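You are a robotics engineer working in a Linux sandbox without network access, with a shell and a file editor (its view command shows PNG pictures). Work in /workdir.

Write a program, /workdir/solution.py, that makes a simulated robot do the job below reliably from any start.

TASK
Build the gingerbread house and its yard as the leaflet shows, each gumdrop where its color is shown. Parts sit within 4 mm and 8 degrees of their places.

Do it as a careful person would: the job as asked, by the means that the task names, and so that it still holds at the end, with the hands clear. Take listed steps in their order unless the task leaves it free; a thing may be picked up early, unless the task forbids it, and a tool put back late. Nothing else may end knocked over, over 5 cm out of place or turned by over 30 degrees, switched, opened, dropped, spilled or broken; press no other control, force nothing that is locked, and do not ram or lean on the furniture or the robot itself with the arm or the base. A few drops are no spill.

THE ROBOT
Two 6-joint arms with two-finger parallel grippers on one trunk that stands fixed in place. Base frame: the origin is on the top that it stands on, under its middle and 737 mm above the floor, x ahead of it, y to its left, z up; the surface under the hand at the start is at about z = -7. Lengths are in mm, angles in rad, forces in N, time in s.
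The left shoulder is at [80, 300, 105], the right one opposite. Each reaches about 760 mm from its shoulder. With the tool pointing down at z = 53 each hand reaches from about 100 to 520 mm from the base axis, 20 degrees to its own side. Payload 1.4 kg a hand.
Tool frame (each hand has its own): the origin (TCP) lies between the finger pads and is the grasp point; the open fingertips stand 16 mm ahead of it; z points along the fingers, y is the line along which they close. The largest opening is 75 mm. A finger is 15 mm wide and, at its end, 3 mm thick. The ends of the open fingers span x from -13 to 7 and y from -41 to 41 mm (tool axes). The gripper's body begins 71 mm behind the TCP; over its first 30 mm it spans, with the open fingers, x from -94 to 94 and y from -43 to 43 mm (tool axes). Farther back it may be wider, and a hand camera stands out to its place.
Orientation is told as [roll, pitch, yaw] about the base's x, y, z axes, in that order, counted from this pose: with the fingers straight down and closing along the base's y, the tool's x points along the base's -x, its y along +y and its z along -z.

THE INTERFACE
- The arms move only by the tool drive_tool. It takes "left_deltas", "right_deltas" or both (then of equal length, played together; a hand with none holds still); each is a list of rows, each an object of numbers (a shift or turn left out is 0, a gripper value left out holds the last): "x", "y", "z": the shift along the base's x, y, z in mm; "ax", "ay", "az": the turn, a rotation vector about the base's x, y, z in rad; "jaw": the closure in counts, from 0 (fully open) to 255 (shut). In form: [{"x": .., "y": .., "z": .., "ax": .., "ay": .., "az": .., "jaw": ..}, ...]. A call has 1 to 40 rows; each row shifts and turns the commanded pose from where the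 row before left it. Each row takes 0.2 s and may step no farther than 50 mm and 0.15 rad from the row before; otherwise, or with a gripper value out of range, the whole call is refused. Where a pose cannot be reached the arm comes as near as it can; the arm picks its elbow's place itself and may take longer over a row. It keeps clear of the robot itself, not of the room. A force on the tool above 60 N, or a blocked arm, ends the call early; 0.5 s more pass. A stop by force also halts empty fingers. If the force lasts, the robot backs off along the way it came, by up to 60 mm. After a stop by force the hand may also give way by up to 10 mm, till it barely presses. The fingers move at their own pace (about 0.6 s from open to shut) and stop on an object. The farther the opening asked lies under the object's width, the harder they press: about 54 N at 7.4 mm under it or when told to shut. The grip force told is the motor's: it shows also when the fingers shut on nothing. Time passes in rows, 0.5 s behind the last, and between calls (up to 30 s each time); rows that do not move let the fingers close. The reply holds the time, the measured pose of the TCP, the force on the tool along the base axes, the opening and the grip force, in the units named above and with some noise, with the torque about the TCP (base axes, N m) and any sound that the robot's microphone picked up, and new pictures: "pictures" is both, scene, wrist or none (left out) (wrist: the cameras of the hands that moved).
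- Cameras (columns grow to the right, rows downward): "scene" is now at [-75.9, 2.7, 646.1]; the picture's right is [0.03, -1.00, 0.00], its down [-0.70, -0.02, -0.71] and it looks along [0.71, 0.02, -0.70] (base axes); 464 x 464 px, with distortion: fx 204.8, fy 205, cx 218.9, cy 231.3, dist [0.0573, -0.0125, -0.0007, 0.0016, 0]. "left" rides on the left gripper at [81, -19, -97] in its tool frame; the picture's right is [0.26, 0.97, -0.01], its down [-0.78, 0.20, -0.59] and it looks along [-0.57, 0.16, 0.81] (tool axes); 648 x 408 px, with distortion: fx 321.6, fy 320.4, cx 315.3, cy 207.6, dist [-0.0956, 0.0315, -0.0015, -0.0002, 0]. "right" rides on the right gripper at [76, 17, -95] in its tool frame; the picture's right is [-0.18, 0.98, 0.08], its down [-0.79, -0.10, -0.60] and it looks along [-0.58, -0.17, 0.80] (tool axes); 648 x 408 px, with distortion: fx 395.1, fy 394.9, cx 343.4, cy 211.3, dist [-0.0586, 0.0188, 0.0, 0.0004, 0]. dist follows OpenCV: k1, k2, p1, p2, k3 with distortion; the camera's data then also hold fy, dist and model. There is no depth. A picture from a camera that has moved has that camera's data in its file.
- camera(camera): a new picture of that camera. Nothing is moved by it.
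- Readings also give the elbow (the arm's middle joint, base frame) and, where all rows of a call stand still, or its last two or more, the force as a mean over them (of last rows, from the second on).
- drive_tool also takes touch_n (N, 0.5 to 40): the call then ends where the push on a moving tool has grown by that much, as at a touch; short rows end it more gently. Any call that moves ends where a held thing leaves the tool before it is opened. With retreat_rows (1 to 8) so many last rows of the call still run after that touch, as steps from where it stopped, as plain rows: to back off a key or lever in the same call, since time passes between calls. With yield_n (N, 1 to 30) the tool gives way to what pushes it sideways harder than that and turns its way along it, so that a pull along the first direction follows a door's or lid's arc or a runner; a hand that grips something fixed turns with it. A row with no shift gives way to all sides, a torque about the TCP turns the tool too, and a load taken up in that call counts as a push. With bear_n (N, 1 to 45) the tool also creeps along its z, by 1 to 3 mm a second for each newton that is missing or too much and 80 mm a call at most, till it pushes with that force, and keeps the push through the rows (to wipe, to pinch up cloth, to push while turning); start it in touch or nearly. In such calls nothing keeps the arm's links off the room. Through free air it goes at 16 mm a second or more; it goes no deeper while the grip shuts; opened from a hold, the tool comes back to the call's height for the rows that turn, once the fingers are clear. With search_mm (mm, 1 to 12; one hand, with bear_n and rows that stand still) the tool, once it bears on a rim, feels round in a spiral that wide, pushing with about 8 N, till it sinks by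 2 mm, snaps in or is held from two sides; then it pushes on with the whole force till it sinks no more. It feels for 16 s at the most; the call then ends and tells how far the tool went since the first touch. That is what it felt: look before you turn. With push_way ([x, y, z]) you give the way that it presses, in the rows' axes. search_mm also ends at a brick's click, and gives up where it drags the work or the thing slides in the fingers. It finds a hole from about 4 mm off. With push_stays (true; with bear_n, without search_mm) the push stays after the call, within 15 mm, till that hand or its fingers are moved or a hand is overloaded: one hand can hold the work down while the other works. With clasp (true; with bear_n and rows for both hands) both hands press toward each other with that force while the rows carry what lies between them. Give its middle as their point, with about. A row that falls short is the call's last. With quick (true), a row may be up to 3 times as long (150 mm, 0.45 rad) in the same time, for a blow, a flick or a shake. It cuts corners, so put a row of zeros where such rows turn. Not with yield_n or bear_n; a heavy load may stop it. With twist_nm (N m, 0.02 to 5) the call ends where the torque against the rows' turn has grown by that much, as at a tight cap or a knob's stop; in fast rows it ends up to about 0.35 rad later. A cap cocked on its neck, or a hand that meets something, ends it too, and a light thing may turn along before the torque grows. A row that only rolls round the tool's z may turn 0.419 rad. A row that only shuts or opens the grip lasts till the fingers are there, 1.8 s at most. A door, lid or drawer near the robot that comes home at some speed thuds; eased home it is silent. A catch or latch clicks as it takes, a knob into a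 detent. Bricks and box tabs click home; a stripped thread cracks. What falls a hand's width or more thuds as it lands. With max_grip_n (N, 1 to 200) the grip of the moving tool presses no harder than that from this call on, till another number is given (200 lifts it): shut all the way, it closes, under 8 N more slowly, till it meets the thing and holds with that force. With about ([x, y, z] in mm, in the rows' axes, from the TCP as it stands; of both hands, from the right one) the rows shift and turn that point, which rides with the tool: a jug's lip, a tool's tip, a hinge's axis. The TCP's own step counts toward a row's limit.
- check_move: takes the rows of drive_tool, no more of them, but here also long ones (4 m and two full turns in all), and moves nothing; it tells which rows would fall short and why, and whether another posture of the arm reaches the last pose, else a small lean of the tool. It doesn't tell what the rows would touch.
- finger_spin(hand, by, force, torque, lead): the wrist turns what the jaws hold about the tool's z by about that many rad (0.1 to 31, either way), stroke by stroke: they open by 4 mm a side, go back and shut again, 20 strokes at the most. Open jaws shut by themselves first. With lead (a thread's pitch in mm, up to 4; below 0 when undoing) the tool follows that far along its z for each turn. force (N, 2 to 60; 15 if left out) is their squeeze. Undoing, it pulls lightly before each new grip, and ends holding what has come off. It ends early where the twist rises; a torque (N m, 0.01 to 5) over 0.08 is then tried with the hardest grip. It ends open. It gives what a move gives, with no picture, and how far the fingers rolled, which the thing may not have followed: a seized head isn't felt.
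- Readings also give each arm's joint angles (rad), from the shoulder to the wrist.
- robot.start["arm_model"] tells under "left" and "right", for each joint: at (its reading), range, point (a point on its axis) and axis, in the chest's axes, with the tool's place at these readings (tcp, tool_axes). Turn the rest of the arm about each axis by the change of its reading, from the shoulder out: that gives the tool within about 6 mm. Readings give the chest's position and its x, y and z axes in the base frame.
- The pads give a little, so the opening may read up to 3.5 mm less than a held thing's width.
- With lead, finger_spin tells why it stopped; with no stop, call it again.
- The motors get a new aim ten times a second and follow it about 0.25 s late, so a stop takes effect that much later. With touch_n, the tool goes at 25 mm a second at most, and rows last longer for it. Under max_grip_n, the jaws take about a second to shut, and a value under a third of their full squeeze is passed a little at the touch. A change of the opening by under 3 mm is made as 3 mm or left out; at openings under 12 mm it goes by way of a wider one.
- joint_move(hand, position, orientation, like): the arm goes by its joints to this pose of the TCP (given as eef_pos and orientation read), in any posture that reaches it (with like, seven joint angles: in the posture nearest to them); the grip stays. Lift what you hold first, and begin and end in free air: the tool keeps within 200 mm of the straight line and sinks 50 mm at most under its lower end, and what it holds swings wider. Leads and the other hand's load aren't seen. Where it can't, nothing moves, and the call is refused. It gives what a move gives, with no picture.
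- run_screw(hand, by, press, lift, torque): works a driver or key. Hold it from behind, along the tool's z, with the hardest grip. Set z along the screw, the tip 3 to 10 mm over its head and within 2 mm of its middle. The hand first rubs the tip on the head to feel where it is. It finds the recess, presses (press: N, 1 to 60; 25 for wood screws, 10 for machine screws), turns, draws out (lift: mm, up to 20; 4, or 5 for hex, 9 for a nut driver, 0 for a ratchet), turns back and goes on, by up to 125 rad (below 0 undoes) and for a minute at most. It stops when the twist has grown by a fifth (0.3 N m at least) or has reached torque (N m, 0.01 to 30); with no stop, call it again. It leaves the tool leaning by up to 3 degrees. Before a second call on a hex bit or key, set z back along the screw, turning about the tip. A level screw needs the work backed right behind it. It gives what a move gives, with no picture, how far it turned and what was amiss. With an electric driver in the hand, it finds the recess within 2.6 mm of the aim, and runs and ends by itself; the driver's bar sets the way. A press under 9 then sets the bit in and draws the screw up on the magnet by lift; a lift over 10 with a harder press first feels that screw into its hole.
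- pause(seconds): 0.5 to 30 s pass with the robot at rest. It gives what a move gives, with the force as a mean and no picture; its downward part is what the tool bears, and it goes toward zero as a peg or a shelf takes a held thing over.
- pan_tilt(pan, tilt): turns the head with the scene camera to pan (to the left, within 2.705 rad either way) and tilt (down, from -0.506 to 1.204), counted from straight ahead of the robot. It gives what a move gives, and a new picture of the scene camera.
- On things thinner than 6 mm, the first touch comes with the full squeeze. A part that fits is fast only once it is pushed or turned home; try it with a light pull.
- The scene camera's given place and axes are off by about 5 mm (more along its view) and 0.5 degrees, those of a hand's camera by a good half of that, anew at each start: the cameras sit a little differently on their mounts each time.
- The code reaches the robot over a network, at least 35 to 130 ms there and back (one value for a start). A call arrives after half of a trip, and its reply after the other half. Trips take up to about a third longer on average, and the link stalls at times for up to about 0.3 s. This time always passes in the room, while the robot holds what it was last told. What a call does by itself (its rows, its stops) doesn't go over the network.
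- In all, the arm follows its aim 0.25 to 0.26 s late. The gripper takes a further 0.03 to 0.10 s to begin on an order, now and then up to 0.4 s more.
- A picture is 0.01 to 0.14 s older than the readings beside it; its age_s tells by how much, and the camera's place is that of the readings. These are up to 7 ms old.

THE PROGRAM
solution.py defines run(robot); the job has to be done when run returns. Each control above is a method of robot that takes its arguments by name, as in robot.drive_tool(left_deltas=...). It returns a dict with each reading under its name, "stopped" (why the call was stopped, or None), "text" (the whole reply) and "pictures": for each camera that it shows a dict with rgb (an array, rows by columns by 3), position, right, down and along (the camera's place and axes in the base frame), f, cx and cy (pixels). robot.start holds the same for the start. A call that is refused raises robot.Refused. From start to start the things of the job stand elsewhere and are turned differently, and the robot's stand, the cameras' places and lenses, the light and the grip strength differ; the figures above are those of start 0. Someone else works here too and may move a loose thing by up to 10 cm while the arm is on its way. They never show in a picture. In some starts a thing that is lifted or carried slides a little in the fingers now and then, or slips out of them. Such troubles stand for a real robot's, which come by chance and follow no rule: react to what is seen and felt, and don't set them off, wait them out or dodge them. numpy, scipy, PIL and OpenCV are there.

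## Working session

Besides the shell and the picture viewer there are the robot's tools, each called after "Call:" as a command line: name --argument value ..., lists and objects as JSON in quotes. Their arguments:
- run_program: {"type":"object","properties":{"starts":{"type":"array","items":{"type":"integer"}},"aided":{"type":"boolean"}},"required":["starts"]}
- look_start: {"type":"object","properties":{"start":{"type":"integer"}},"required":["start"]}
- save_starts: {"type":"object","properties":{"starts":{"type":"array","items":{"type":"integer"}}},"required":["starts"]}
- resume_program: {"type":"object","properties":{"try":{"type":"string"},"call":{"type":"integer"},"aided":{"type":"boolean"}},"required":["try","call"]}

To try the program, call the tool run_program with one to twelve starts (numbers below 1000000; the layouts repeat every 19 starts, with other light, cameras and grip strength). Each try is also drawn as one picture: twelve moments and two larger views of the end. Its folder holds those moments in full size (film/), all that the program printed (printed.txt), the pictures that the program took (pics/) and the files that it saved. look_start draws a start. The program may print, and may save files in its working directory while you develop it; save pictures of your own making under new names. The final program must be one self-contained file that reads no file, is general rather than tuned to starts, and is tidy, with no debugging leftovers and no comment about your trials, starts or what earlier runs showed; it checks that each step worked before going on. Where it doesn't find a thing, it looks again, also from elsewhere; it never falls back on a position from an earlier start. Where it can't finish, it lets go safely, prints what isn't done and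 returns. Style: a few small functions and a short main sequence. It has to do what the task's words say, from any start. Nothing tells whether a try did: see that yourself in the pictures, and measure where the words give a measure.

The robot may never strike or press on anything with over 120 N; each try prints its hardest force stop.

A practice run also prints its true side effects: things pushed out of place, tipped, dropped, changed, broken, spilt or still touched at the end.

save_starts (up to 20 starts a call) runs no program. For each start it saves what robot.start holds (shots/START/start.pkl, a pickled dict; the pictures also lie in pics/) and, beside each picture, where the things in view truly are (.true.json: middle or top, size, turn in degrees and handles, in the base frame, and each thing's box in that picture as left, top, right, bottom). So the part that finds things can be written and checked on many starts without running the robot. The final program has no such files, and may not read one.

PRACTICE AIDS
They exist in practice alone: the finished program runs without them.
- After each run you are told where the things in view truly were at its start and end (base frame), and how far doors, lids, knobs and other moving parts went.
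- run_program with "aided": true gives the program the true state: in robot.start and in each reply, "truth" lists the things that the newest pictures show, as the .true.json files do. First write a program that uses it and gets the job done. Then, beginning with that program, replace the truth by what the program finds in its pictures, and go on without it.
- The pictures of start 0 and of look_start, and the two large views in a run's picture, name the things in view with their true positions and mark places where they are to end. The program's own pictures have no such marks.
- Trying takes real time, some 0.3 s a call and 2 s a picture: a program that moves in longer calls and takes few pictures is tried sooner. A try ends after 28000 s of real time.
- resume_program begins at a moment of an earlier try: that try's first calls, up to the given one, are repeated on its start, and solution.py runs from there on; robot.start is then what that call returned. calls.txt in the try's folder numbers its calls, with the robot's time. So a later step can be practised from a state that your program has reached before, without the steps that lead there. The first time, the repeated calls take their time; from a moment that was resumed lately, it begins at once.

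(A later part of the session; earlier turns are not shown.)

View /workdir/tmp/a.png

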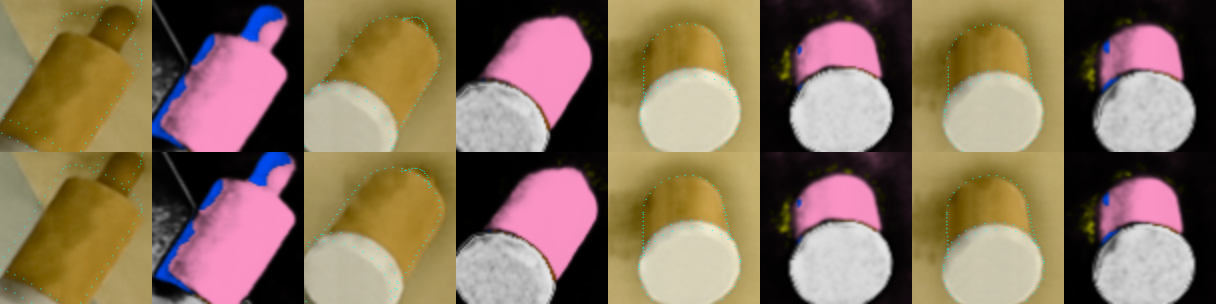

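```bash
cd /workdir && wc -l src/* && cat src/00_head.py src/10_geom.py src/15_shape.py src/20_view.py
```

```text
   25 src/00_head.py
  140 src/10_geom.py
  222 src/15_shape.py
  101 src/20_view.py
   85 src/30_cake.py
   61 src/35_kit.py
   82 src/40_fit.py
  119 src/45_find.py
  235 src/50_arm.py
  100 src/60_bench.py
  156 src/65_survey.py
  119 src/70_plan.py
   14 src/75_goals.py
  112 src/80_handle.py
 1571 total
"""Build the gingerbread house and its yard with two arms and their hand cameras.

Everything is reckoned in the cake board's frame (mm): the origin is the middle of the icing,
x points away from the robot, y to the left and z up. The icing beads serve as the target on
which the arms are calibrated. Parts are found and measured by fitting their shapes to pictures.
"""
import itertools
from functools import cached_property
from types import SimpleNamespace

import cv2
import numpy as np
from numpy.linalg import inv, norm
from scipy.spatial import KDTree
from scipy.spatial.distance import cdist
from scipy.spatial.transform import Rotation

X, Y, Z = np.eye(3)
RANDOM = np.random.default_rng(0)


class Trouble(Exception):
    """A step did not work; the message tells why."""


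# ---------------------------------------------------------------- geometry

def pose(shift=(0, 0, 0), turn=(0, 0, 0)):
    """4x4 poses from shifts and rotation vectors; leading axes are broadcast."""
    shift, turn = np.broadcast_arrays(np.array(shift, float), np.array(turn, float))
    out = np.tile(np.eye(4), shift.shape[:-1] + (1, 1))
    out[..., :3, :3] = Rotation.from_rotvec(turn.reshape(-1, 3).copy()).as_matrix().reshape(turn.shape + (3,))
    out[..., :3, 3] = shift
    return out


def turned(axis, angle):
    """Poses turned about a unit axis by each of the angles."""
    cross, angle = np.pad(np.cross(np.eye(3), axis), (0, 1)), np.asarray(angle)[..., None, None]
    return np.eye(4) + np.sin(angle) * cross + (1 - np.cos(angle)) * (cross @ cross)


def sized(frames, factor):
    """The same poses with their shifts multiplied by a factor."""
    frames = np.array(frames)
    frames[..., :3, 3] *= factor
    return frames


def twist(frame):
    """Shift and rotation vector of poses, as six numbers each."""
    turn = Rotation.from_matrix(frame[..., :3, :3].reshape(-1, 3, 3)).as_rotvec()
    return np.concatenate([frame[..., :3, 3], turn.reshape(frame.shape[:-2] + (3,))], -1)


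def step_between(start, end):
    """Shift and turn from one pose to another, in the axes that both are given in."""
    step = twist(end @ inv(start))
    step[..., :3] = end[..., :3, 3] - start[..., :3, 3]
    return step


def stepped(start, step):
    end = pose(turn=step[..., 3:]) @ start
    end[..., :3, 3] = start[..., :3, 3] + step[..., :3]
    return end


def carry(frame, points):
    """Points given in a frame (or in each of many), told in the frame's parent."""
    return np.atleast_2d(points) @ np.swapaxes(frame[..., :3, :3], -1, -2).copy() + frame[..., None, :3, 3]


def unit(vectors):
    return vectors / (norm(vectors, axis=-1, keepdims=True) + 1e-12)


def grid(*axes):
    """All combinations of the given values, one to a row."""
    return np.stack(np.meshgrid(*axes, indexing="ij"), -1).reshape(-1, len(axes)).astype(float)


def sample(image, pixels):
    """The image's values at pixel positions of any array shape."""
    count = pixels.size // 2
    padded = np.zeros((count // 1024 + 1, 1024, 2), np.float32)
    padded.reshape(-1, 2)[:count].reshape(pixels.shape)[:] = pixels
    values = cv2.remap(image, padded, None, cv2.INTER_LINEAR, borderMode=cv2.BORDER_REPLICATE)
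    return values.reshape((-1,) + image.shape[2:])[:count].reshape(pixels.shape[:-1] + image.shape[2:])


def solve(slopes, wanted, weights, sigma):
    """Weighted least squares with a prior of zero +- sigma; gives the answer and its information."""
    information = slopes.T @ (slopes * weights[:, None])
    prior = np.diag(np.asarray(sigma, float) ** -2)
    return np.linalg.solve(information + prior, slopes.T @ (weights * wanted)), information


def cheapest(costs, surcharge):
    """Index and value of the least cost plus surcharge; the surcharge is reckoned only where it can matter."""
    order, best, least = np.argsort(costs), None, np.inf
    for chunk in np.array_split(order, len(order) // 48 + 1):
        chunk = chunk[costs[chunk] < least]
        if not len(chunk):
            break
        totals = costs[chunk] + surcharge(chunk)
        if totals.min() < least:
            best, least = chunk[totals.argmin()], totals.min()
    return best, least


def barred(condition):
    return np.where(condition, np.inf, 0.0)


# ---------------------------------------------------------------- arm kinematics

AXES = np.array([Z, Y, Y, Y, X, Z])
LINKS = np.array([[20, 0, 0], [0, 0, 264], [245, 0, 60], [0, 0, -74], [0, 0, 0], [-44, 0, -166.3]])
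LINK_POSES = pose(LINKS)
JOINT_RANGE = np.array([[-1.7, -1.535, -1.535, -3.1, -1.535, -2.059], [1.7, 2.059, 1.483, -0.035, 1.535, 2.059]])
FINGERS_DOWN = pose(turn=np.pi * Y)
HAND_MASS_CENTRE = np.array([[-43.0, 0, -131]])
SAG_PER_LEVER = np.array([0, 2.4e-5, 4e-6, 5.2e-5, 1.8e-5, 0])
WRIST_PLAY = np.array([0, 0, 0, 0.0026, 0.0033, 0])
SHOULDER_PLAY = 0.0021
FRICTION_LAG = np.array([0.0018 + SHOULDER_PLAY, 0.0035, 0.0022, 0.0016, 0.0023, 0.0022])


def link_frames(joints):
    """The six joint frames and the tool frame, seen from the shoulder."""
    frame, frames = np.eye(4), []
    for i in range(6):
        frames.append(frame @ turned(AXES[i], joints[..., i]))
        frame = frames[-1] @ LINK_POSES[i]
    return np.stack(frames + [frame @ FINGERS_DOWN], -3)


def joint_angles(tool):
    """Joint angles for tool poses seen from the shoulder, and the margin to the arm's limits."""
    hand = tool @ FINGERS_DOWN @ pose(-LINKS[5])
    x, y, z = np.moveaxis(hand[..., :3, 3], -1, 0)
    swing = np.arctan2(y, x)
    wrist = turned(Z, -swing) @ hand
    pitch = np.arctan2(wrist[..., 0, 2], wrist[..., 2, 2])
    side, roll = -np.arcsin(np.clip(wrist[..., 1, 2], -1, 1)), np.arctan2(wrist[..., 1, 0], wrist[..., 1, 1])
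    out, up = np.hypot(x, y) - LINKS[0, 0] - LINKS[3, 2] * np.sin(pitch), z - LINKS[3, 2] * np.cos(pitch)
    upper, fore = norm(LINKS[1]), norm(LINKS[2])
    stretch = (out ** 2 + up ** 2 - upper ** 2 - fore ** 2) / (2 * upper * fore)
    fold = np.arccos(np.clip(stretch, -1, 1))
    lift = np.arctan2(out, up) - np.arctan2(fore * np.sin(fold), upper + fore * np.cos(fold))
    elbow = fold - np.arctan2(LINKS[2, 0], LINKS[2, 2])
    joints = np.stack([swing, lift, elbow, pitch - lift - elbow, side, roll], -1)
    margin = np.minimum(joints - JOINT_RANGE[0], JOINT_RANGE[1] - joints).min(-1)
    return joints, np.minimum(margin, 0.98 - stretch)


def sag(joints):
    """How far the hand's weight turns each joint beyond its reading."""
    frames = link_frames(joints)
    arms = carry(frames[..., 6, :, :], HAND_MASS_CENTRE) - frames[..., :6, :3, 3]
    levers = (np.cross(arms, -Z) * np.einsum("...ijk,ik->...ij", frames[..., :6, :3, :3], AXES)).sum(-1)
    return SAG_PER_LEVER * levers + WRIST_PLAY * np.tanh(levers / 7.5)


# ---------------------------------------------------------------- shapes

GINGER, PIPING, WHITE, RED, YELLOW, GREEN, PURPLE, ORANGE, CHOCOLATE, WAFER = range(10)
PIXELS_PER_MM = 4


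def walk(ring, spacing):
    """Evenly spread points on a counterclockwise ring, with outward normals and the lengths they stand for."""
    found = []
    for start, end in zip(ring, np.roll(ring, -1, 0)):
        length = norm(end - start)
        count = int(length / spacing) + 1
        points = start + np.outer(np.arange(0.5, count) / count, end - start)
        found.append(np.c_[points, np.tile([*unit(end - start)[::-1] * (1, -1), length / count], (count, 1))])
    found = np.vstack(found)
    return found[:, :2], found[:, 2:4], found[:, 4]


def table(*columns):
    """Rows of numbers from columns that are arrays, or constants for all rows."""
    count = len(columns[0])
    return np.hstack([np.broadcast_to(column, (count, np.shape(np.atleast_1d(column))[-1])) for column in columns])


class Solid:
    """A body made from flat rings.

    Rows of skin: point, normal, area, colour.
    Rows of edges: point, the normals on both sides, tangent, and the colour inside."""

    def __init__(self, rings, frame):
        self.rings, self.frame = [np.array(ring, float) for ring in rings], frame
        self.corner = self.rings[0].min(0) - 70
        self.canvas = np.zeros(np.int32((np.ptp(self.rings[0], axis=0) + 140) * PIXELS_PER_MM)[::-1], np.uint8)
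        inside = cv2.fillPoly(self.canvas.copy(), [self.fixed_point(ring) for ring in self.rings], 1, shift=4)
        self.field = (cv2.distanceTransform(1 - inside, cv2.DIST_L2, 5) + inside
                      - cv2.distanceTransform(inside, cv2.DIST_L2, 5)) / PIXELS_PER_MM

    def on_canvas(self, flat):
        return (np.asarray(flat) - self.corner) * PIXELS_PER_MM

    def fixed_point(self, flat):
        return np.int32(np.round(self.on_canvas(flat) * 16))

    def placed(self, rows, vectors):
        """Rows that begin with a point and so many vectors, told in the shape's frame."""
        rows = np.vstack(rows)
        rows[:, :3 + 3 * vectors] = (rows[:, :3 + 3 * vectors].reshape(-1, 3) @ self.frame[:3, :3].T).reshape(len(rows), -1)
        rows[:, :3] += self.frame[:3, 3]
        return rows


class Slab(Solid):
    """An outline with holes, extruded along its frame's z; marks are painted on the faces named by sides."""

    def __init__(self, rings, thickness, colour, frame, marks=(), sides=(1, -1), spacing=2.0):
        super().__init__(rings, frame)
        self.half, paint = thickness / 2, self.canvas + colour
        for shade, ring in marks:
            cv2.fillPoly(paint, [self.fixed_point(ring)], shade, shift=4)
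        spots = grid(*map(np.arange, self.rings[0].min(0) + 0.7, self.rings[0].max(0), [spacing] * 2))
        spots = spots[sample(self.field, self.on_canvas(spots)) < -0.4]
        shades = paint[tuple(np.int32(self.on_canvas(spots).round()).T[::-1])][:, None]
        skin = [table(spots, side * self.half, side * Z, spacing ** 2, shades if side in sides else colour) for side in (1, -1)]
        edges = [self.piping(paint == PIPING, side) for side in sides if marks]
        for ring in self.rings:
            points, normals, lengths = walk(ring, spacing)
            turns = walk(ring, np.inf)[1]
            for side in (1, -1):
                edges.append(table(points, side * self.half, side * Z, normals, 0, normals[:, ::-1] * (-1, 1), 0, colour))
                edges.append(table(ring, side * self.half / 3, turns, 0, np.roll(turns, 1, 0), 0, Z, colour))
                skin.append(table(points, side * self.half / 2, normals, 0, lengths[:, None] * self.half, colour))
        self.skin, self.edges = self.placed(skin, 1), self.placed(edges, 3)

    def piping(self, white, side):
        """Edges of the white icing on one face; their second normal points away from the white."""
        white = np.uint8(white)
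        columns, rows = np.vstack(cv2.findContours(white, cv2.RETR_LIST, cv2.CHAIN_APPROX_NONE)[0])[::11, 0].T
        away = -unit(np.dstack(np.gradient(cv2.GaussianBlur(np.float32(white), (0, 0), 2)))[rows, columns, ::-1])
        points = np.c_[columns, rows] / PIXELS_PER_MM + self.corner + away * 0.5 / PIXELS_PER_MM
        return table(points, side * (self.half + 0.1), side * Z, away * 1e-3, side, away[:, ::-1] * (-1, 1), 0, PIPING)

    def distance(self, points):
        across, along = sample(self.field, self.on_canvas(points[..., :2])), abs(points[..., 2]) - self.half
        return np.hypot(across.clip(0), along.clip(0)) + np.maximum(across, along).clip(max=0)


class Spun(Solid):
    """A profile of radii and heights, spun round its frame's z."""

    def __init__(self, profile, colour, frame=np.eye(4)):
        super().__init__([mirrored(profile)], frame)
        points, normals, lengths = walk(self.rings[0], 2.0)
        turns, step = walk(self.rings[0], np.inf)[1], np.pi / 16
        skin, edges = [], []
        for angle in np.arange(0, np.pi, step):
            left, here, right = ([[np.cos(a), np.sin(a), 0], Z] for a in (angle - step / 2, angle, angle + step / 2))
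            areas = (lengths * abs(points[:, 0]) * step)[:, None]
            skin.append(table(points @ here, normals @ here, areas, colour))
            edges.append(table(points @ here, normals @ left, normals @ right, normals[:, ::-1] * (-1, 1) @ here, colour))
            edges.append(table(self.rings[0] @ here, turns @ here, np.roll(turns, 1, 0) @ here, np.cross(*here), colour))
        self.skin, self.edges = self.placed(skin, 1), self.placed(edges, 3)

    def distance(self, points):
        return sample(self.field, self.on_canvas(np.stack([norm(points[..., :2], axis=-1), points[..., 2]], -1)))


class Shape:
    """Solids that are joined into one thing. Its skin is shuffled, with points near edges rather first."""

    def __init__(self, *solids):
        self.solids = solids
        skin, edges = np.vstack([solid.skin for solid in solids]), np.vstack([solid.edges for solid in solids])
        self.low, self.high = edges[:, :3].min(0), edges[:, :3].max(0)
        self.middle = (self.low + self.high) / 2
        skin = skin[self.distance(skin[:, :3] + 0.8 * skin[:, 3:6]) > 0.2]
        self.skin = skin[np.argsort(RANDOM.random(len(skin)) * (3 + KDTree(edges[:, :3]).query(skin[:, :3])[0]))]
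        self.edges = edges[self.distance(edges[:, :3] + unit(edges[:, 3:6] + edges[:, 6:9])) > 0.2]

    def distance(self, points):
        return np.min([solid.distance(carry(inv(solid.frame), points)) for solid in self.solids], 0)

    def beyond(self, points):
        """How far points lie outside the shape's box, at least."""
        return np.maximum.reduce([abs(points[..., i] - self.middle[i]) - (self.high[i] - self.middle[i]) for i in range(3)])

    def hides(self, points, eye):
        """Whether the shape lies between each point and the eye."""
        ways = unit(eye - points) + 1e-9
        crossings = (np.array([self.low, self.high])[:, None] - points) / ways
        enter = crossings.min(0).max(1).clip(0.5)
        leave = np.minimum(crossings.max(0).min(1), norm(eye - points, axis=1))
        hit = enter < leave
        if hit.any():
            depths = np.linspace(enter[hit], leave[hit], 18)[1:-1, :, None]
            hit[hit] = self.distance(points[hit] + depths * ways[hit]).min(0) < -0.3
        return hit

    def contour(self, eye):
        """The edges that show from the eye: points, tangents, outward vectors (zero on creases) and colours."""
        points, first, second, tangents, colours = np.split(self.edges, [3, 6, 9, 12], 1)
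        ways = unit(eye - points)
        facing, bend = np.array([(first * ways).sum(1), (second * ways).sum(1)]), (first * second).sum(1)
        rim = facing.prod(0) < 0
        crease, mark = (facing.min(0) > 0.12) & (bend < 0.6), (facing.min(0) > 0.3) & (bend > 0.99999) & (first != second).any(1)
        keep = rim | crease | mark
        outward = rim[:, None] * (first + second) + mark[:, None] * unit(second - first)
        return points[keep], tangents[keep], outward[keep], np.int32(colours[keep, 0])


class Thing:
    """A shape at a pose."""

    def __init__(self, shape, frame=np.eye(4)):
        self.shape, self.pose = shape, frame

    @property
    def middle(self):
        return carry(self.pose, self.shape.middle)[0]

    def hides(self, points, eye):
        return self.shape.hides(carry(inv(self.pose), points), carry(inv(self.pose), eye))


def clearance(things, centres, radii, enough=25.0):
    """The least gap between each set of balls and the things, told up to a gap that is enough."""
    sets = centres.reshape((-1,) + centres.shape[-2:])
    radii, gaps = np.broadcast_to(radii, sets.shape[1]), np.full(len(sets), float(enough))
    middles = sets.mean(0)
    reaches = norm(sets - middles, axis=2).max(0) + radii + enough
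    for thing in things:
        balls = np.flatnonzero(thing.shape.beyond(carry(inv(thing.pose), middles)) < reaches)
        local = carry(inv(thing.pose), sets[:, balls].reshape(-1, 3)).reshape(len(sets), -1, 3)
        rows, columns = np.nonzero(thing.shape.beyond(local) < radii[balls] + gaps[:, None].clip(0))
        if len(rows):
            np.minimum.at(gaps, rows, thing.shape.distance(local[rows, columns]) - radii[balls[columns]])
    return gaps.reshape(centres.shape[:-2])


def mirrored(half):
    """A ring from its right half, given from the bottom up."""
    return np.r_[half, np.multiply(half, (-1, 1))[::-1]]


def rectangle(x, y, half_x, half_y):
    return mirrored([(half_x, -half_y), (half_x, half_y)]) + (x, y)


def circle(x, y, radius):
    """A clockwise ring, as a hole needs it."""
    angles = np.arange(16) * np.pi / 8
    return np.c_[x + radius * np.sin(angles), y + radius * np.cos(angles)]


def stroke(start, end, width):
    across = unit(np.subtract(end, start))[::-1] * (width / 2, -width / 2)
    return np.array([start + across, end + across, end - across, start - across])


class Block(Shape):
    """A plain box between two corners that only has to be kept clear of."""

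    def __init__(self, low, high):
        self.low, self.high = np.array(low, float), np.array(high, float)
        self.middle = (self.low + self.high) / 2

    def distance(self, points):
        beyond = abs(points - self.middle) - (self.high - self.middle)
        return norm(beyond.clip(0), axis=-1) + beyond.max(-1).clip(max=0)


class Balls(Block):
    """A cluster of balls that has to be kept clear of."""

    def __init__(self, centres, radii):
        super().__init__((centres - radii[:, None]).min(0), (centres + radii[:, None]).max(0))
        self.centres, self.radii = centres, radii

    def distance(self, points):
        return (cdist(points.reshape(-1, 3), self.centres) - self.radii).min(1).reshape(points.shape[:-1])


# ---------------------------------------------------------------- pictures

# The usual tone of each colour, and how far it spreads.
PALETTE = {GINGER: ((0.61, 4.0, 4.35), (0.12, 0.32, 0.6)), WHITE: ((0.4, 2.9, 6.3), (2.3, 0.35, 0.55)),
           RED: ((0.1, 4.8, 4.35), (0.17, 0.45, 0.5)), YELLOW: ((1.36, 4.9, 4.5), (0.08, 0.38, 0.55)),
           GREEN: ((2.2, 4.6, 3.85), (0.26, 0.5, 0.65)), PURPLE: ((-0.87, 4.15, 4.2), (0.25, 0.45, 0.65)),
           ORANGE: ((0.64, 5.05, 5.0), (0.11, 0.37, 0.75)), CHOCOLATE: ((0.64, 3.65, 4.0), (0.14, 0.28, 0.3)),
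           WAFER: ((1.02, 4.5, 4.15), (0.07, 0.2, 0.6))}


def ramp(values, zero, one):
    return ((values - zero) / (one - zero)).clip(0, 1)


def tones_of(log):
    """Hue and the logarithms of chroma and brightness, from the logarithms of red, green and blue."""
    red, green, blue = np.moveaxis(np.exp(log), -1, 0)
    chroma = (red - green + 1j * (green - blue)) * np.complex64(np.exp(-1j))
    return np.stack([np.angle(chroma) + 1, np.log(abs(chroma) + 8), np.log(np.maximum.reduce([red, green, blue]))], -1)


def likeness(tones, usual, spread):
    return np.exp(5 - (tones - np.float32(usual)) ** 2 @ (0.5 / np.float32(spread) ** 2))


class View:
    """A picture, freed of its lens's distortion, with its camera's pose."""

    def __init__(self, picture):
        axes = Rotation.from_matrix(np.transpose([picture["right"], picture["down"], picture["along"]]))
        self.pose = self.reading = pose(picture["position"], axes.as_rotvec())
        self.lens = np.array([[picture["f"], 0, picture["cx"]], [0, picture.get("fy", picture["f"]), picture["cy"]], Z])
        size, distortion = picture["rgb"].shape[1::-1], np.array(picture.get("dist", np.zeros(5)), float)
        source = cv2.initUndistortRectifyMap(self.lens, distortion, None, self.lens, size, cv2.CV_32FC2)[0]
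        self.rgb = cv2.remap(picture["rgb"], source, None, cv2.INTER_CUBIC, borderMode=cv2.BORDER_REPLICATE)
        self.log = np.log(cv2.GaussianBlur(np.float32(self.rgb), (0, 0), 0.7) + 10)
        self.free = np.pad(np.float32(((source > 0) & (source < size)).all(2))[3:-3, 3:-3], 3)
        self.cast, self.backdrop = np.zeros(3), None

    @cached_property
    def colours(self):
        """For each colour of the kit, how well each pixel matches it, from 0 to 1."""
        tones, (wood, top) = tones_of(self.log - np.float32(self.cast)), self.backdrop
        bare = 1 + likeness(tones, wood, (0.04, 0.11, 0.2)) + likeness(tones, top, (0.4, 0.12, 0.4))
        tones[..., 0] -= 0.4 * (wood[0] - 1)
        found = {colour: 1 - bare / (bare + likeness(tones, *tone)) for colour, tone in PALETTE.items()}
        iced = cv2.morphologyEx(np.maximum(found[GINGER], found[GREEN]), cv2.MORPH_CLOSE, np.ones((7, 7)))
        return {**found, GINGER: np.maximum(found[GINGER], 0.9 * iced * (1 - found[GREEN])),
                PIPING: np.maximum(iced, 0.5 * found[WHITE]),
                WHITE: found[WHITE] * (1 - 0.6 * cv2.blur(found[WHITE], (121, 121)))}

    @cached_property
    def over_table(self):
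        rays = grid(*map(np.arange, self.free.shape), [1])[:, [1, 0, 2]] @ inv(self.lens).T @ self.pose[:3, :3].T
        met = self.eye + rays * ((self.eye[2] - TABLE_Z) / (-rays[:, 2:]).clip(1e-3))
        leaflet = (met[:, 0] > 205) & (abs(met[:, 1]) < 230)
        return np.float32((abs(met[:, :2]) < (300, 600)).all(1) & ~leaflet).reshape(self.free.shape)

    @property
    def eye(self):
        return self.pose[:3, 3]

    def pixels(self, points, frame=np.eye(4)):
        """Where points that are given in a frame (or in each of many) show."""
        matrix = (self.lens @ (inv(self.pose) @ frame)[..., :3, :]).astype(points.dtype)
        seen = matrix[..., :3] @ np.swapaxes(points, -1, -2) + matrix[..., 3:]
        return np.swapaxes(seen[..., :2, :] / np.maximum(seen[..., 2:, :], 1e-3), -1, -2)

    def slopes(self, points, pivot):
        """How the points' pixels move with each of the six small motions of the pivot frame."""
        steps = np.diag([1e-2] * 3 + [1e-4] * 3)
        moved = self.pixels(points, pivot @ pose(steps[:, :3], steps[:, 3:]) @ inv(pivot))
        return np.moveaxis(moved - self.pixels(points), 0, -1) / steps.diagonal()

    def cover(self, corners):
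        """Mark the picture as hidden behind a convex body."""
        corners = corners[(corners - self.eye) @ self.pose[:3, 2] > 8]
        if len(corners):
            outline = cv2.convexHull(np.int32(self.pixels(corners).round()))
            cv2.fillConvexPoly(self.free, outline, 0)
            cv2.polylines(self.free, [outline], True, 0, 7)

    def unexplained(self, things):
        """The mask of the pixels that look at the work area and show neither a hand nor one of the things."""
        mask = self.free * self.over_table
        for thing in things:
            depth = (thing.middle - self.eye) @ self.pose[:3, 2]
            columns, rows = np.int32(self.pixels(thing.shape.skin[:, :3], thing.pose).clip(0, np.subtract(mask.shape[::-1], 1))).T
            dots, size = np.zeros(mask.shape, np.uint8), int(2 * self.lens[0, 0] / max(depth, 60)) * 2 + 1
            dots[rows, columns] = self.free[rows, columns]
            mask[cv2.dilate(dots, np.ones((size, size))) > 0] = 0
        return mask

    def shows(self, points, things=()):
        """Whether each point is in the picture, and hidden neither by a hand nor by one of the things."""
        shown = sample(self.free, self.pixels(points)) > 0.99
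        for thing in things:
            shown[shown] = ~thing.hides(points[shown], self.eye)
        return shown
```

```bash
cd /workdir && cat src/30_cake.py src/35_kit.py src/40_fit.py
```

```text
# ---------------------------------------------------------------- the cake board

ICING_HALF = (105.8, 125.0)
GABLE_X = (69.3, -11.65)
HOUSE_X = 28.83
TREE_AT, FENCE_AT, PUMPKIN_AT = (28.83, 100.2), (-88.7, 78.95), (-43.45, -78.9)
GUMDROPS_AT = grid((-48.25, -84.85), (19.25, -19.25))


def groove(x, y, half, count, stop):
    """Beads (x, y, z, radius, half height) of two rows with a stop at each end."""
    spots = np.r_[grid((-6.35, 6.35), np.linspace(-half, half, count)), grid((-2.9, 2.9), (-stop, stop))]
    return np.c_[spots + (x, y), np.tile((3.66, 3.0, 3.97), (len(spots), 1))]


def ring(x, y, radius, count):
    angles = np.arange(count) * 2 * np.pi / count
    return np.c_[x + radius * np.sin(angles), y - radius * np.cos(angles), np.tile((2.3, 2.6, 2.7), (count, 1))]


def bead_heights(beads, points, eye):
    """At what share of its height a bead is met on the way from each point to the eye; 0 if none is."""
    radii = beads[:, [3, 3, 4]]
    start, way = (points[:, None] - beads[:, :3]) / radii, unit((eye - points)[:, None] / radii)
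    along = -(start * way).sum(-1)
    inside = 0.98 - (start * start).sum(-1) + along * along
    heights = (along + np.sqrt(abs(inside))) * way[..., 2] * radii[:, 2] / (beads[:, 2] + beads[:, 4])
    return np.where(inside > 0, heights, 0).max(1).clip(0)


BEADS = ([groove(x, 0, 25.95, 12, 67.4) for x in GABLE_X] + [ring(*PUMPKIN_AT, 12.9, 17)]
         + [ring(x, y, 11.5, 15) for x, y in GUMDROPS_AT]
         + [groove(TREE_AT[0], side * TREE_AT[1], 6.9, 4, 14.35) for side in (1, -1)]
         + [groove(FENCE_AT[0], side * FENCE_AT[1], 21.2, 10, 35.65) for side in (1, -1)])


def bead_patches(eye):
    """For each group of beads: points on the icing, and how bright each looks from the eye."""
    for beads in BEADS:
        low, high = beads.min(0) - 12, beads.max(0) + 12
        points = grid(np.arange(low[0], high[0], 2), np.arange(low[1], high[1], 2), [0])
        gaps = norm(points[:, None, :2] - beads[:, :2], axis=2)
        points, gaps = points[gaps.min(1) < 12], gaps[gaps.min(1) < 12]
        shade = 1 - 0.7 * np.tanh(0.5 * np.exp(-gaps ** 2 / 50).sum(1))
        heights = bead_heights(beads, points, eye)
        yield points, np.where(heights > 0, 0.25 + 0.7 * heights ** 2, shade)


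def cake_contour(eye):
    """Points and tangents of the beads' outlines and of the icing's far edges."""
    found = []
    angles = np.arange(10)[:, None] * np.pi / 5
    for beads in BEADS:
        radii = beads[:, None, [3, 3, 4]]
        way = unit((eye - beads[:, None, :3]) / radii)
        across = unit(np.cross(way, (0.3, 0.1, 0)))
        rim = across * np.cos(angles) + np.cross(way, across) * np.sin(angles)
        edge = np.concatenate([beads[:, None, :3] + rim * radii, np.cross(way, rim) * radii], 2).reshape(-1, 6)
        found.append(edge[(edge[:, 2] > 0.7) & (bead_heights(beads, edge[:, :3], eye) == 0)])
    corners = np.pad(rectangle(0, 0, *ICING_HALF), ((0, 0), (0, 1)))
    for start, end in zip(corners, np.roll(corners, -1, 0)):
        if np.cross(end - start, eye - start)[2] > 0:
            found.append(table(np.linspace(start, end, 62)[1:-1], end - start))
    found = np.vstack(found)
    return found[:, :3], unit(found[:, 3:])


def find_cake(view):
    """The cake board's rough pose in the base frame: a rectangle that is bluer than the wood round it."""
    blueness = view.log[..., 2] - view.log[..., 0]
    spots = grid(np.arange(-300, 301, 2), np.arange(-360, 361, 2), [0])
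    best = (0, None)
    for yaw in np.radians(np.arange(-20, 21)):
        frame = pose((320, 0, 13), yaw * Z)
        top = sample(blueness, view.pixels(spots, frame)).reshape(301, 361)
        rises = [cv2.blur((np.roll(top, -2, axis) - np.roll(top, 2, axis)).clip(-0.3, 0.3), size)
                 for axis, size in enumerate([(121, 1), (1, 101)])]
        for scale in np.arange(0.94, 1.07, 0.015):
            halves = np.int32((np.add(ICING_HALF, 5) * scale / 2).round())
            score = sum(np.roll(rises[i], halves[i], i) - np.roll(rises[i], -halves[i], i) for i in (0, 1))
            if score.max() > best[0]:
                best = (score.max(), frame @ pose(spots[score.argmax()]))
    return best[1]


# ---------------------------------------------------------------- the kit

WOOD_Z, TABLE_Z = -8.0, -20.0
ROBOT_BODY = [((-200, -60, -20), (0, 60, 800)), ((20, 245, -20), (125, 355, 145)), ((20, -355, -20), (125, -245, 145)),
              ((20, 195, -20), (100, 405, 20)), ((20, -405, -20), (100, -195, 20))]
ROOM_WALLS = [((-700, 540, -20), (900, 700, 900)), ((350, -900, -20), (800, 700, 900))]
FIXTURES = [((-600, -900, -200), (600, 900, -20)), ((-125, -424, -50), (193, 424, -8)), ((-110.7, -130, -50), (110.7, 130, 0))]
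RACKS = ([((x + side - 3, near, -20), (x + side + 3, far, 4)) for x, side in grid((-64, 4.5, 71.5, 138.5), (-6.5, 6.5))
          for near, far in ((203, 261), (346, 385))]
         + [((x - 25, y - 4, -20), (x + 25, y + 4, 0.5)) for x, y in grid((-63, 22), (-193, -261))]
         + [((96, y - 4, -20), (125, y + 4, 0.5)) for y in (-203, -251)] + [((111, -346, -20), (131, -326, 4))])
LEAFLET = pose((203, 0, TABLE_Z), 0.61 * Y)


class Kind(Shape):
    """The shape of a part, with the stances in which it rests on a level top."""

    def __init__(self, name, tilts, *solids):
        super().__init__(*solids)
        self.name = name
        turns = turned(Y, np.radians(tilts)) @ pose(-self.middle)
        self.stances = pose(-carry(turns, self.edges[:, :3]).min(1) * Z) @ turns


def plate(name, half_outline, marks):
    """An upright piece of gingerbread that faces along x."""
    return Kind(name, (0, 90), Slab([mirrored(half_outline)], 6, GINGER, np.eye(4)[:, [1, 2, 0, 3]], marks))


def window(x, y, half_x, half_y):
    panes = [rectangle(x + i * (half_x - 0.65), y + j * (half_y - 0.65), half_x / 2 - 1.1, half_y / 2 - 1.1)
             for i, j in grid((0.5, -0.5), (0.5, -0.5))]
    return [(PIPING, rectangle(x, y, half_x, half_y))] + [(WAFER, pane) for pane in panes]


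GABLE = plate("gable", [(63.7, 0), (63.7, 59.5), (57.6, 64.4), (52.6, 58), (43.7, 66), (42.6, 64), (42.6, 31.8), (35.1, 31.8),
               (35.1, 71.2), (33.5, 75.8), (10.3, 96.1), (2.6, 96.1), (2.6, 104.5), (1.6, 106.7)],
              [(PIPING, rectangle(0, 27.9, 13.8, 20.1)), (RED, rectangle(0, 27.9, 12.1, 18.4)), *window(0, 68.55, 9, 8.75)]
              + [(PIPING, stroke((side * 12.1, 9.5), (-side * 12.1, 46.3), 1.1)) for side in (1, -1)]
              + [(PIPING, circle(side * (9.1 + 5.4 * i), 90.8 - 4.83 * i, 1.8)) for side in (1, -1) for i in range(5)])
WALL = plate("wall", [(35.5, 0), (36.7, 5), (36.7, 32), (44.3, 32), (44.3, 5), (45.5, 0), (57.8, 0), (57.8, 63.6)],
             window(16.95, 31.4, 10.05, 11.8) + window(-16.95, 31.4, 10.05, 11.8))
FENCE = plate("fence", [(31.8, 0), (31.8, 25), (27.3, 30.8), (22.65, 25), (22.65, 19.3), (18.3, 19.3), (18.3, 25), (13.65, 30.8),
               (9, 25), (9, 19.3), (4.65, 19.3), (4.65, 25), (0.1, 30.8)],
              [(PIPING, rectangle(13.65 * i, 15.5, 1.2, 11.3)) for i in range(-2, 3)] + [(PIPING, rectangle(0, 13.8, 30.4, 0.9))])
TREE = plate("tree", [(10.6, 0), (10.6, 13.6), (21.2, 13.6), (11.3, 32.6), (16.3, 32.6), (7.5, 49.6), (11.2, 49.6), (0.1, 69)],
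             [(GREEN, mirrored([(18.5, 14.6), (9, 32.6), (14, 33), (5.2, 49.6), (8.9, 50), (0, 65)]))]
             + [(PIPING, circle(x, y, 2.3)) for x, y in mirrored([(8.5, 20.2), (0, 24.4), (4.2, 38.3), (0, 54)])])
LATTICE = [(PIPING, stroke((x - 7.24, y - side * 6.25), (x + 7.24, y + side * 6.25), 1.3))
           for x, y, side in grid(np.arange(-3.5, 4) * 14.48, np.arange(-1.5, 2) * 12.5, (1, -1))]
ROOF = Kind("roof", [0], Slab([rectangle(0, 0, 59.4, 26.9)], 6, GINGER, pose(3 * Z), LATTICE, sides=[1]),
             Spun([(9.8, 5), (9.8, 18.3)], WHITE), Spun([(10.5, 10.5), (10.5, 13.8)], RED))
RIDGE = Kind("ridge", [0], Slab([rectangle(0, 0, 57.8, 10.5)] + [circle(x, 0, 4.3) for x in (-40.5, 0, 40.5)], 8.7, CHOCOLATE, pose(4.35 * Z)))
CHIMNEY = Kind("chimney", (0, 88, 180), Spun([(2.8, 0), (3.65, 2), (3.65, 11.2), (9.35, 11.2), (9.35, 39)], WAFER), Spun([(10.3, 38), (10.3, 41.3)], WHITE))
PUMPKIN = Kind("pumpkin", [0], Spun([(7, 0), (11.5, 3), (13.5, 7), (13.9, 10), (13.4, 14), (11, 18), (6, 20.5)], ORANGE),
                Spun([(2, 19), (2, 25.5)], GREEN))
GUMDROPS = {colour: Kind(name + " gumdrop", (0, 92), Spun([(8.2, 0), (8, 7), (7.5, 11), (6, 15.5), (3, 18)], colour))
            for colour, name in {RED: "red", YELLOW: "yellow", GREEN: "green", PURPLE: "purple"}.items()}
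KIT = [ROOF, ROOF, GABLE, GABLE, WALL, WALL, RIDGE, TREE, TREE, FENCE, FENCE, PUMPKIN, *GUMDROPS.values(), CHIMNEY]


# ---------------------------------------------------------------- fitting shapes to pictures

ACROSS = np.arange(-10, 10.1, 0.5)


def edge_evidence(view, points, tangents, outward=None, colours=None):
    """How much of an edge the picture has at each step along a contour's normals.

    Where the outward direction is known, an edge counts more if it has the right colour inside."""
    pixels = view.pixels(points)
    along = unit(view.pixels(points + 0.1 * tangents) - pixels)
    normals = along[:, ::-1] * (1, -1)
    if outward is not None:
        normals[((view.pixels(points + 0.1 * outward) - pixels) * normals).sum(1) < 0] *= -1
    lines = pixels[:, None] + ACROSS[:, None] * normals[:, None]
    change = np.gradient(sum(sample(view.log, lines + k * along[:, None]) for k in (-1, 0, 1)) / 3, 0.5, axis=1)
    rise = np.sqrt((change ** 2).mean(2))
    peak = (rise >= np.roll(rise, 1, 1)) & (rise >= np.roll(rise, -1, 1)) & (abs(ACROSS) < ACROSS[-1])
    evidence = peak * (rise / (rise + 0.03)) ** 2
    for colour in set(colours[outward.any(1)]) if outward is not None else ():
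        rows = outward.any(1) & (colours == colour)
        inside = sample(view.colours[colour], lines[rows] - 2 * normals[rows, None])
        evidence[rows] *= change[rows].sum(2) < 0 if colour in (PIPING, WHITE) else 0.4 + 0.6 * inside
    return view, points, normals, (2 * evidence + np.roll(evidence, 1, 1) + np.roll(evidence, -1, 1)) / 4


def align(edges, pivot, sigma, spreads, moved=np.zeros(6)):
    """The small motion that lays contours on the pictures' edges; with what has moved before, it is about +- sigma."""
    slopes = np.vstack([np.einsum("nai,na->ni", view.slopes(points, pivot), normals) for view, points, normals, _ in edges])
    evidence, step = np.vstack([edge[3] for edge in edges]), np.zeros(6)
    for spread in np.repeat(spreads, 4):
        pull = evidence * np.exp(-0.5 * ((ACROSS - (slopes @ step)[:, None]) / spread) ** 2) / spread + 1e-12
        total, information = solve(slopes, pull @ ACROSS / pull.sum(1) + slopes @ moved, pull.sum(1) / 15, sigma)
        step = total - moved
    return SimpleNamespace(motion=pivot @ pose(step[:3], step[3:]) @ inv(pivot), moved=total, information=information,
                           quality=pull.sum() / (len(pull) + 10))


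def match_beads(view, things, reach, stride):
    """For each group of beads in sight: its middle, its weight and its agreement at shifts in the picture."""
    grey = cv2.GaussianBlur(view.log.mean(2), (0, 0), 0.7 * stride)
    shifts = grid(*[np.arange(-reach, reach + 1, stride)] * 2)
    found = []
    for points, brightness in bead_patches(view.eye):
        shown = view.shows(points, things)
        if shown.sum() >= 120:
            seen = sample(grey, view.pixels(points[shown])[:, None] + shifts)
            seen -= seen.mean(0)
            agreement = unit(brightness[shown] - brightness[shown].mean()) @ seen
            agreement /= np.sqrt((seen ** 2).sum(0) + len(seen) * 0.03 ** 2)
            found.append((points[shown].mean(0), min(1, shown.sum() / 400), agreement))
    return (shifts, *map(np.array, zip(*found))) if found else None


def shift_camera(view, middles, shifts, weights, sigma):
    """Move the view's camera so that most of the middles show shifted as told."""
    slopes, trust = view.slopes(middles, view.pose), weights
    for _ in range(6):
        step = solve(slopes.reshape(-1, 6), shifts.ravel(), 2 * trust.repeat(2), sigma)[0]
        trust = weights / (1 + ((slopes @ step - shifts) ** 2).sum(1) / 4)
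    view.pose = view.pose @ inv(pose(step[:3], step[3:]))


def locate_camera(view, things, searches, sigma):
    """Correct the view's pose by the beads that it shows; searches are (reach, stride) in pixels."""
    for reach, stride in searches:
        matches = match_beads(view, things, reach, stride)
        if matches:
            shifts, middles, weights, agreement = matches
            if reach > 30:
                side = 2 * reach // stride + 1
                near = [cv2.dilate(row.reshape(side, side), np.ones((3, 3))).ravel() for row in agreement]
                agreement[:] = weights @ (near + 0.3 * agreement) / weights.sum()
            shift_camera(view, middles, shifts[agreement.argmax(1)], weights * agreement.max(1).clip(0) ** 2, sigma)
    for spreads in ((2, 1.4, 1), (1, 0.8)):
        points, tangents = cake_contour(view.eye)
        shown = view.shows(points, things)
        fit = align([edge_evidence(view, points[shown], tangents[shown])], view.pose, sigma, spreads)
        view.pose = inv(fit.motion) @ view.pose
    return fit
```

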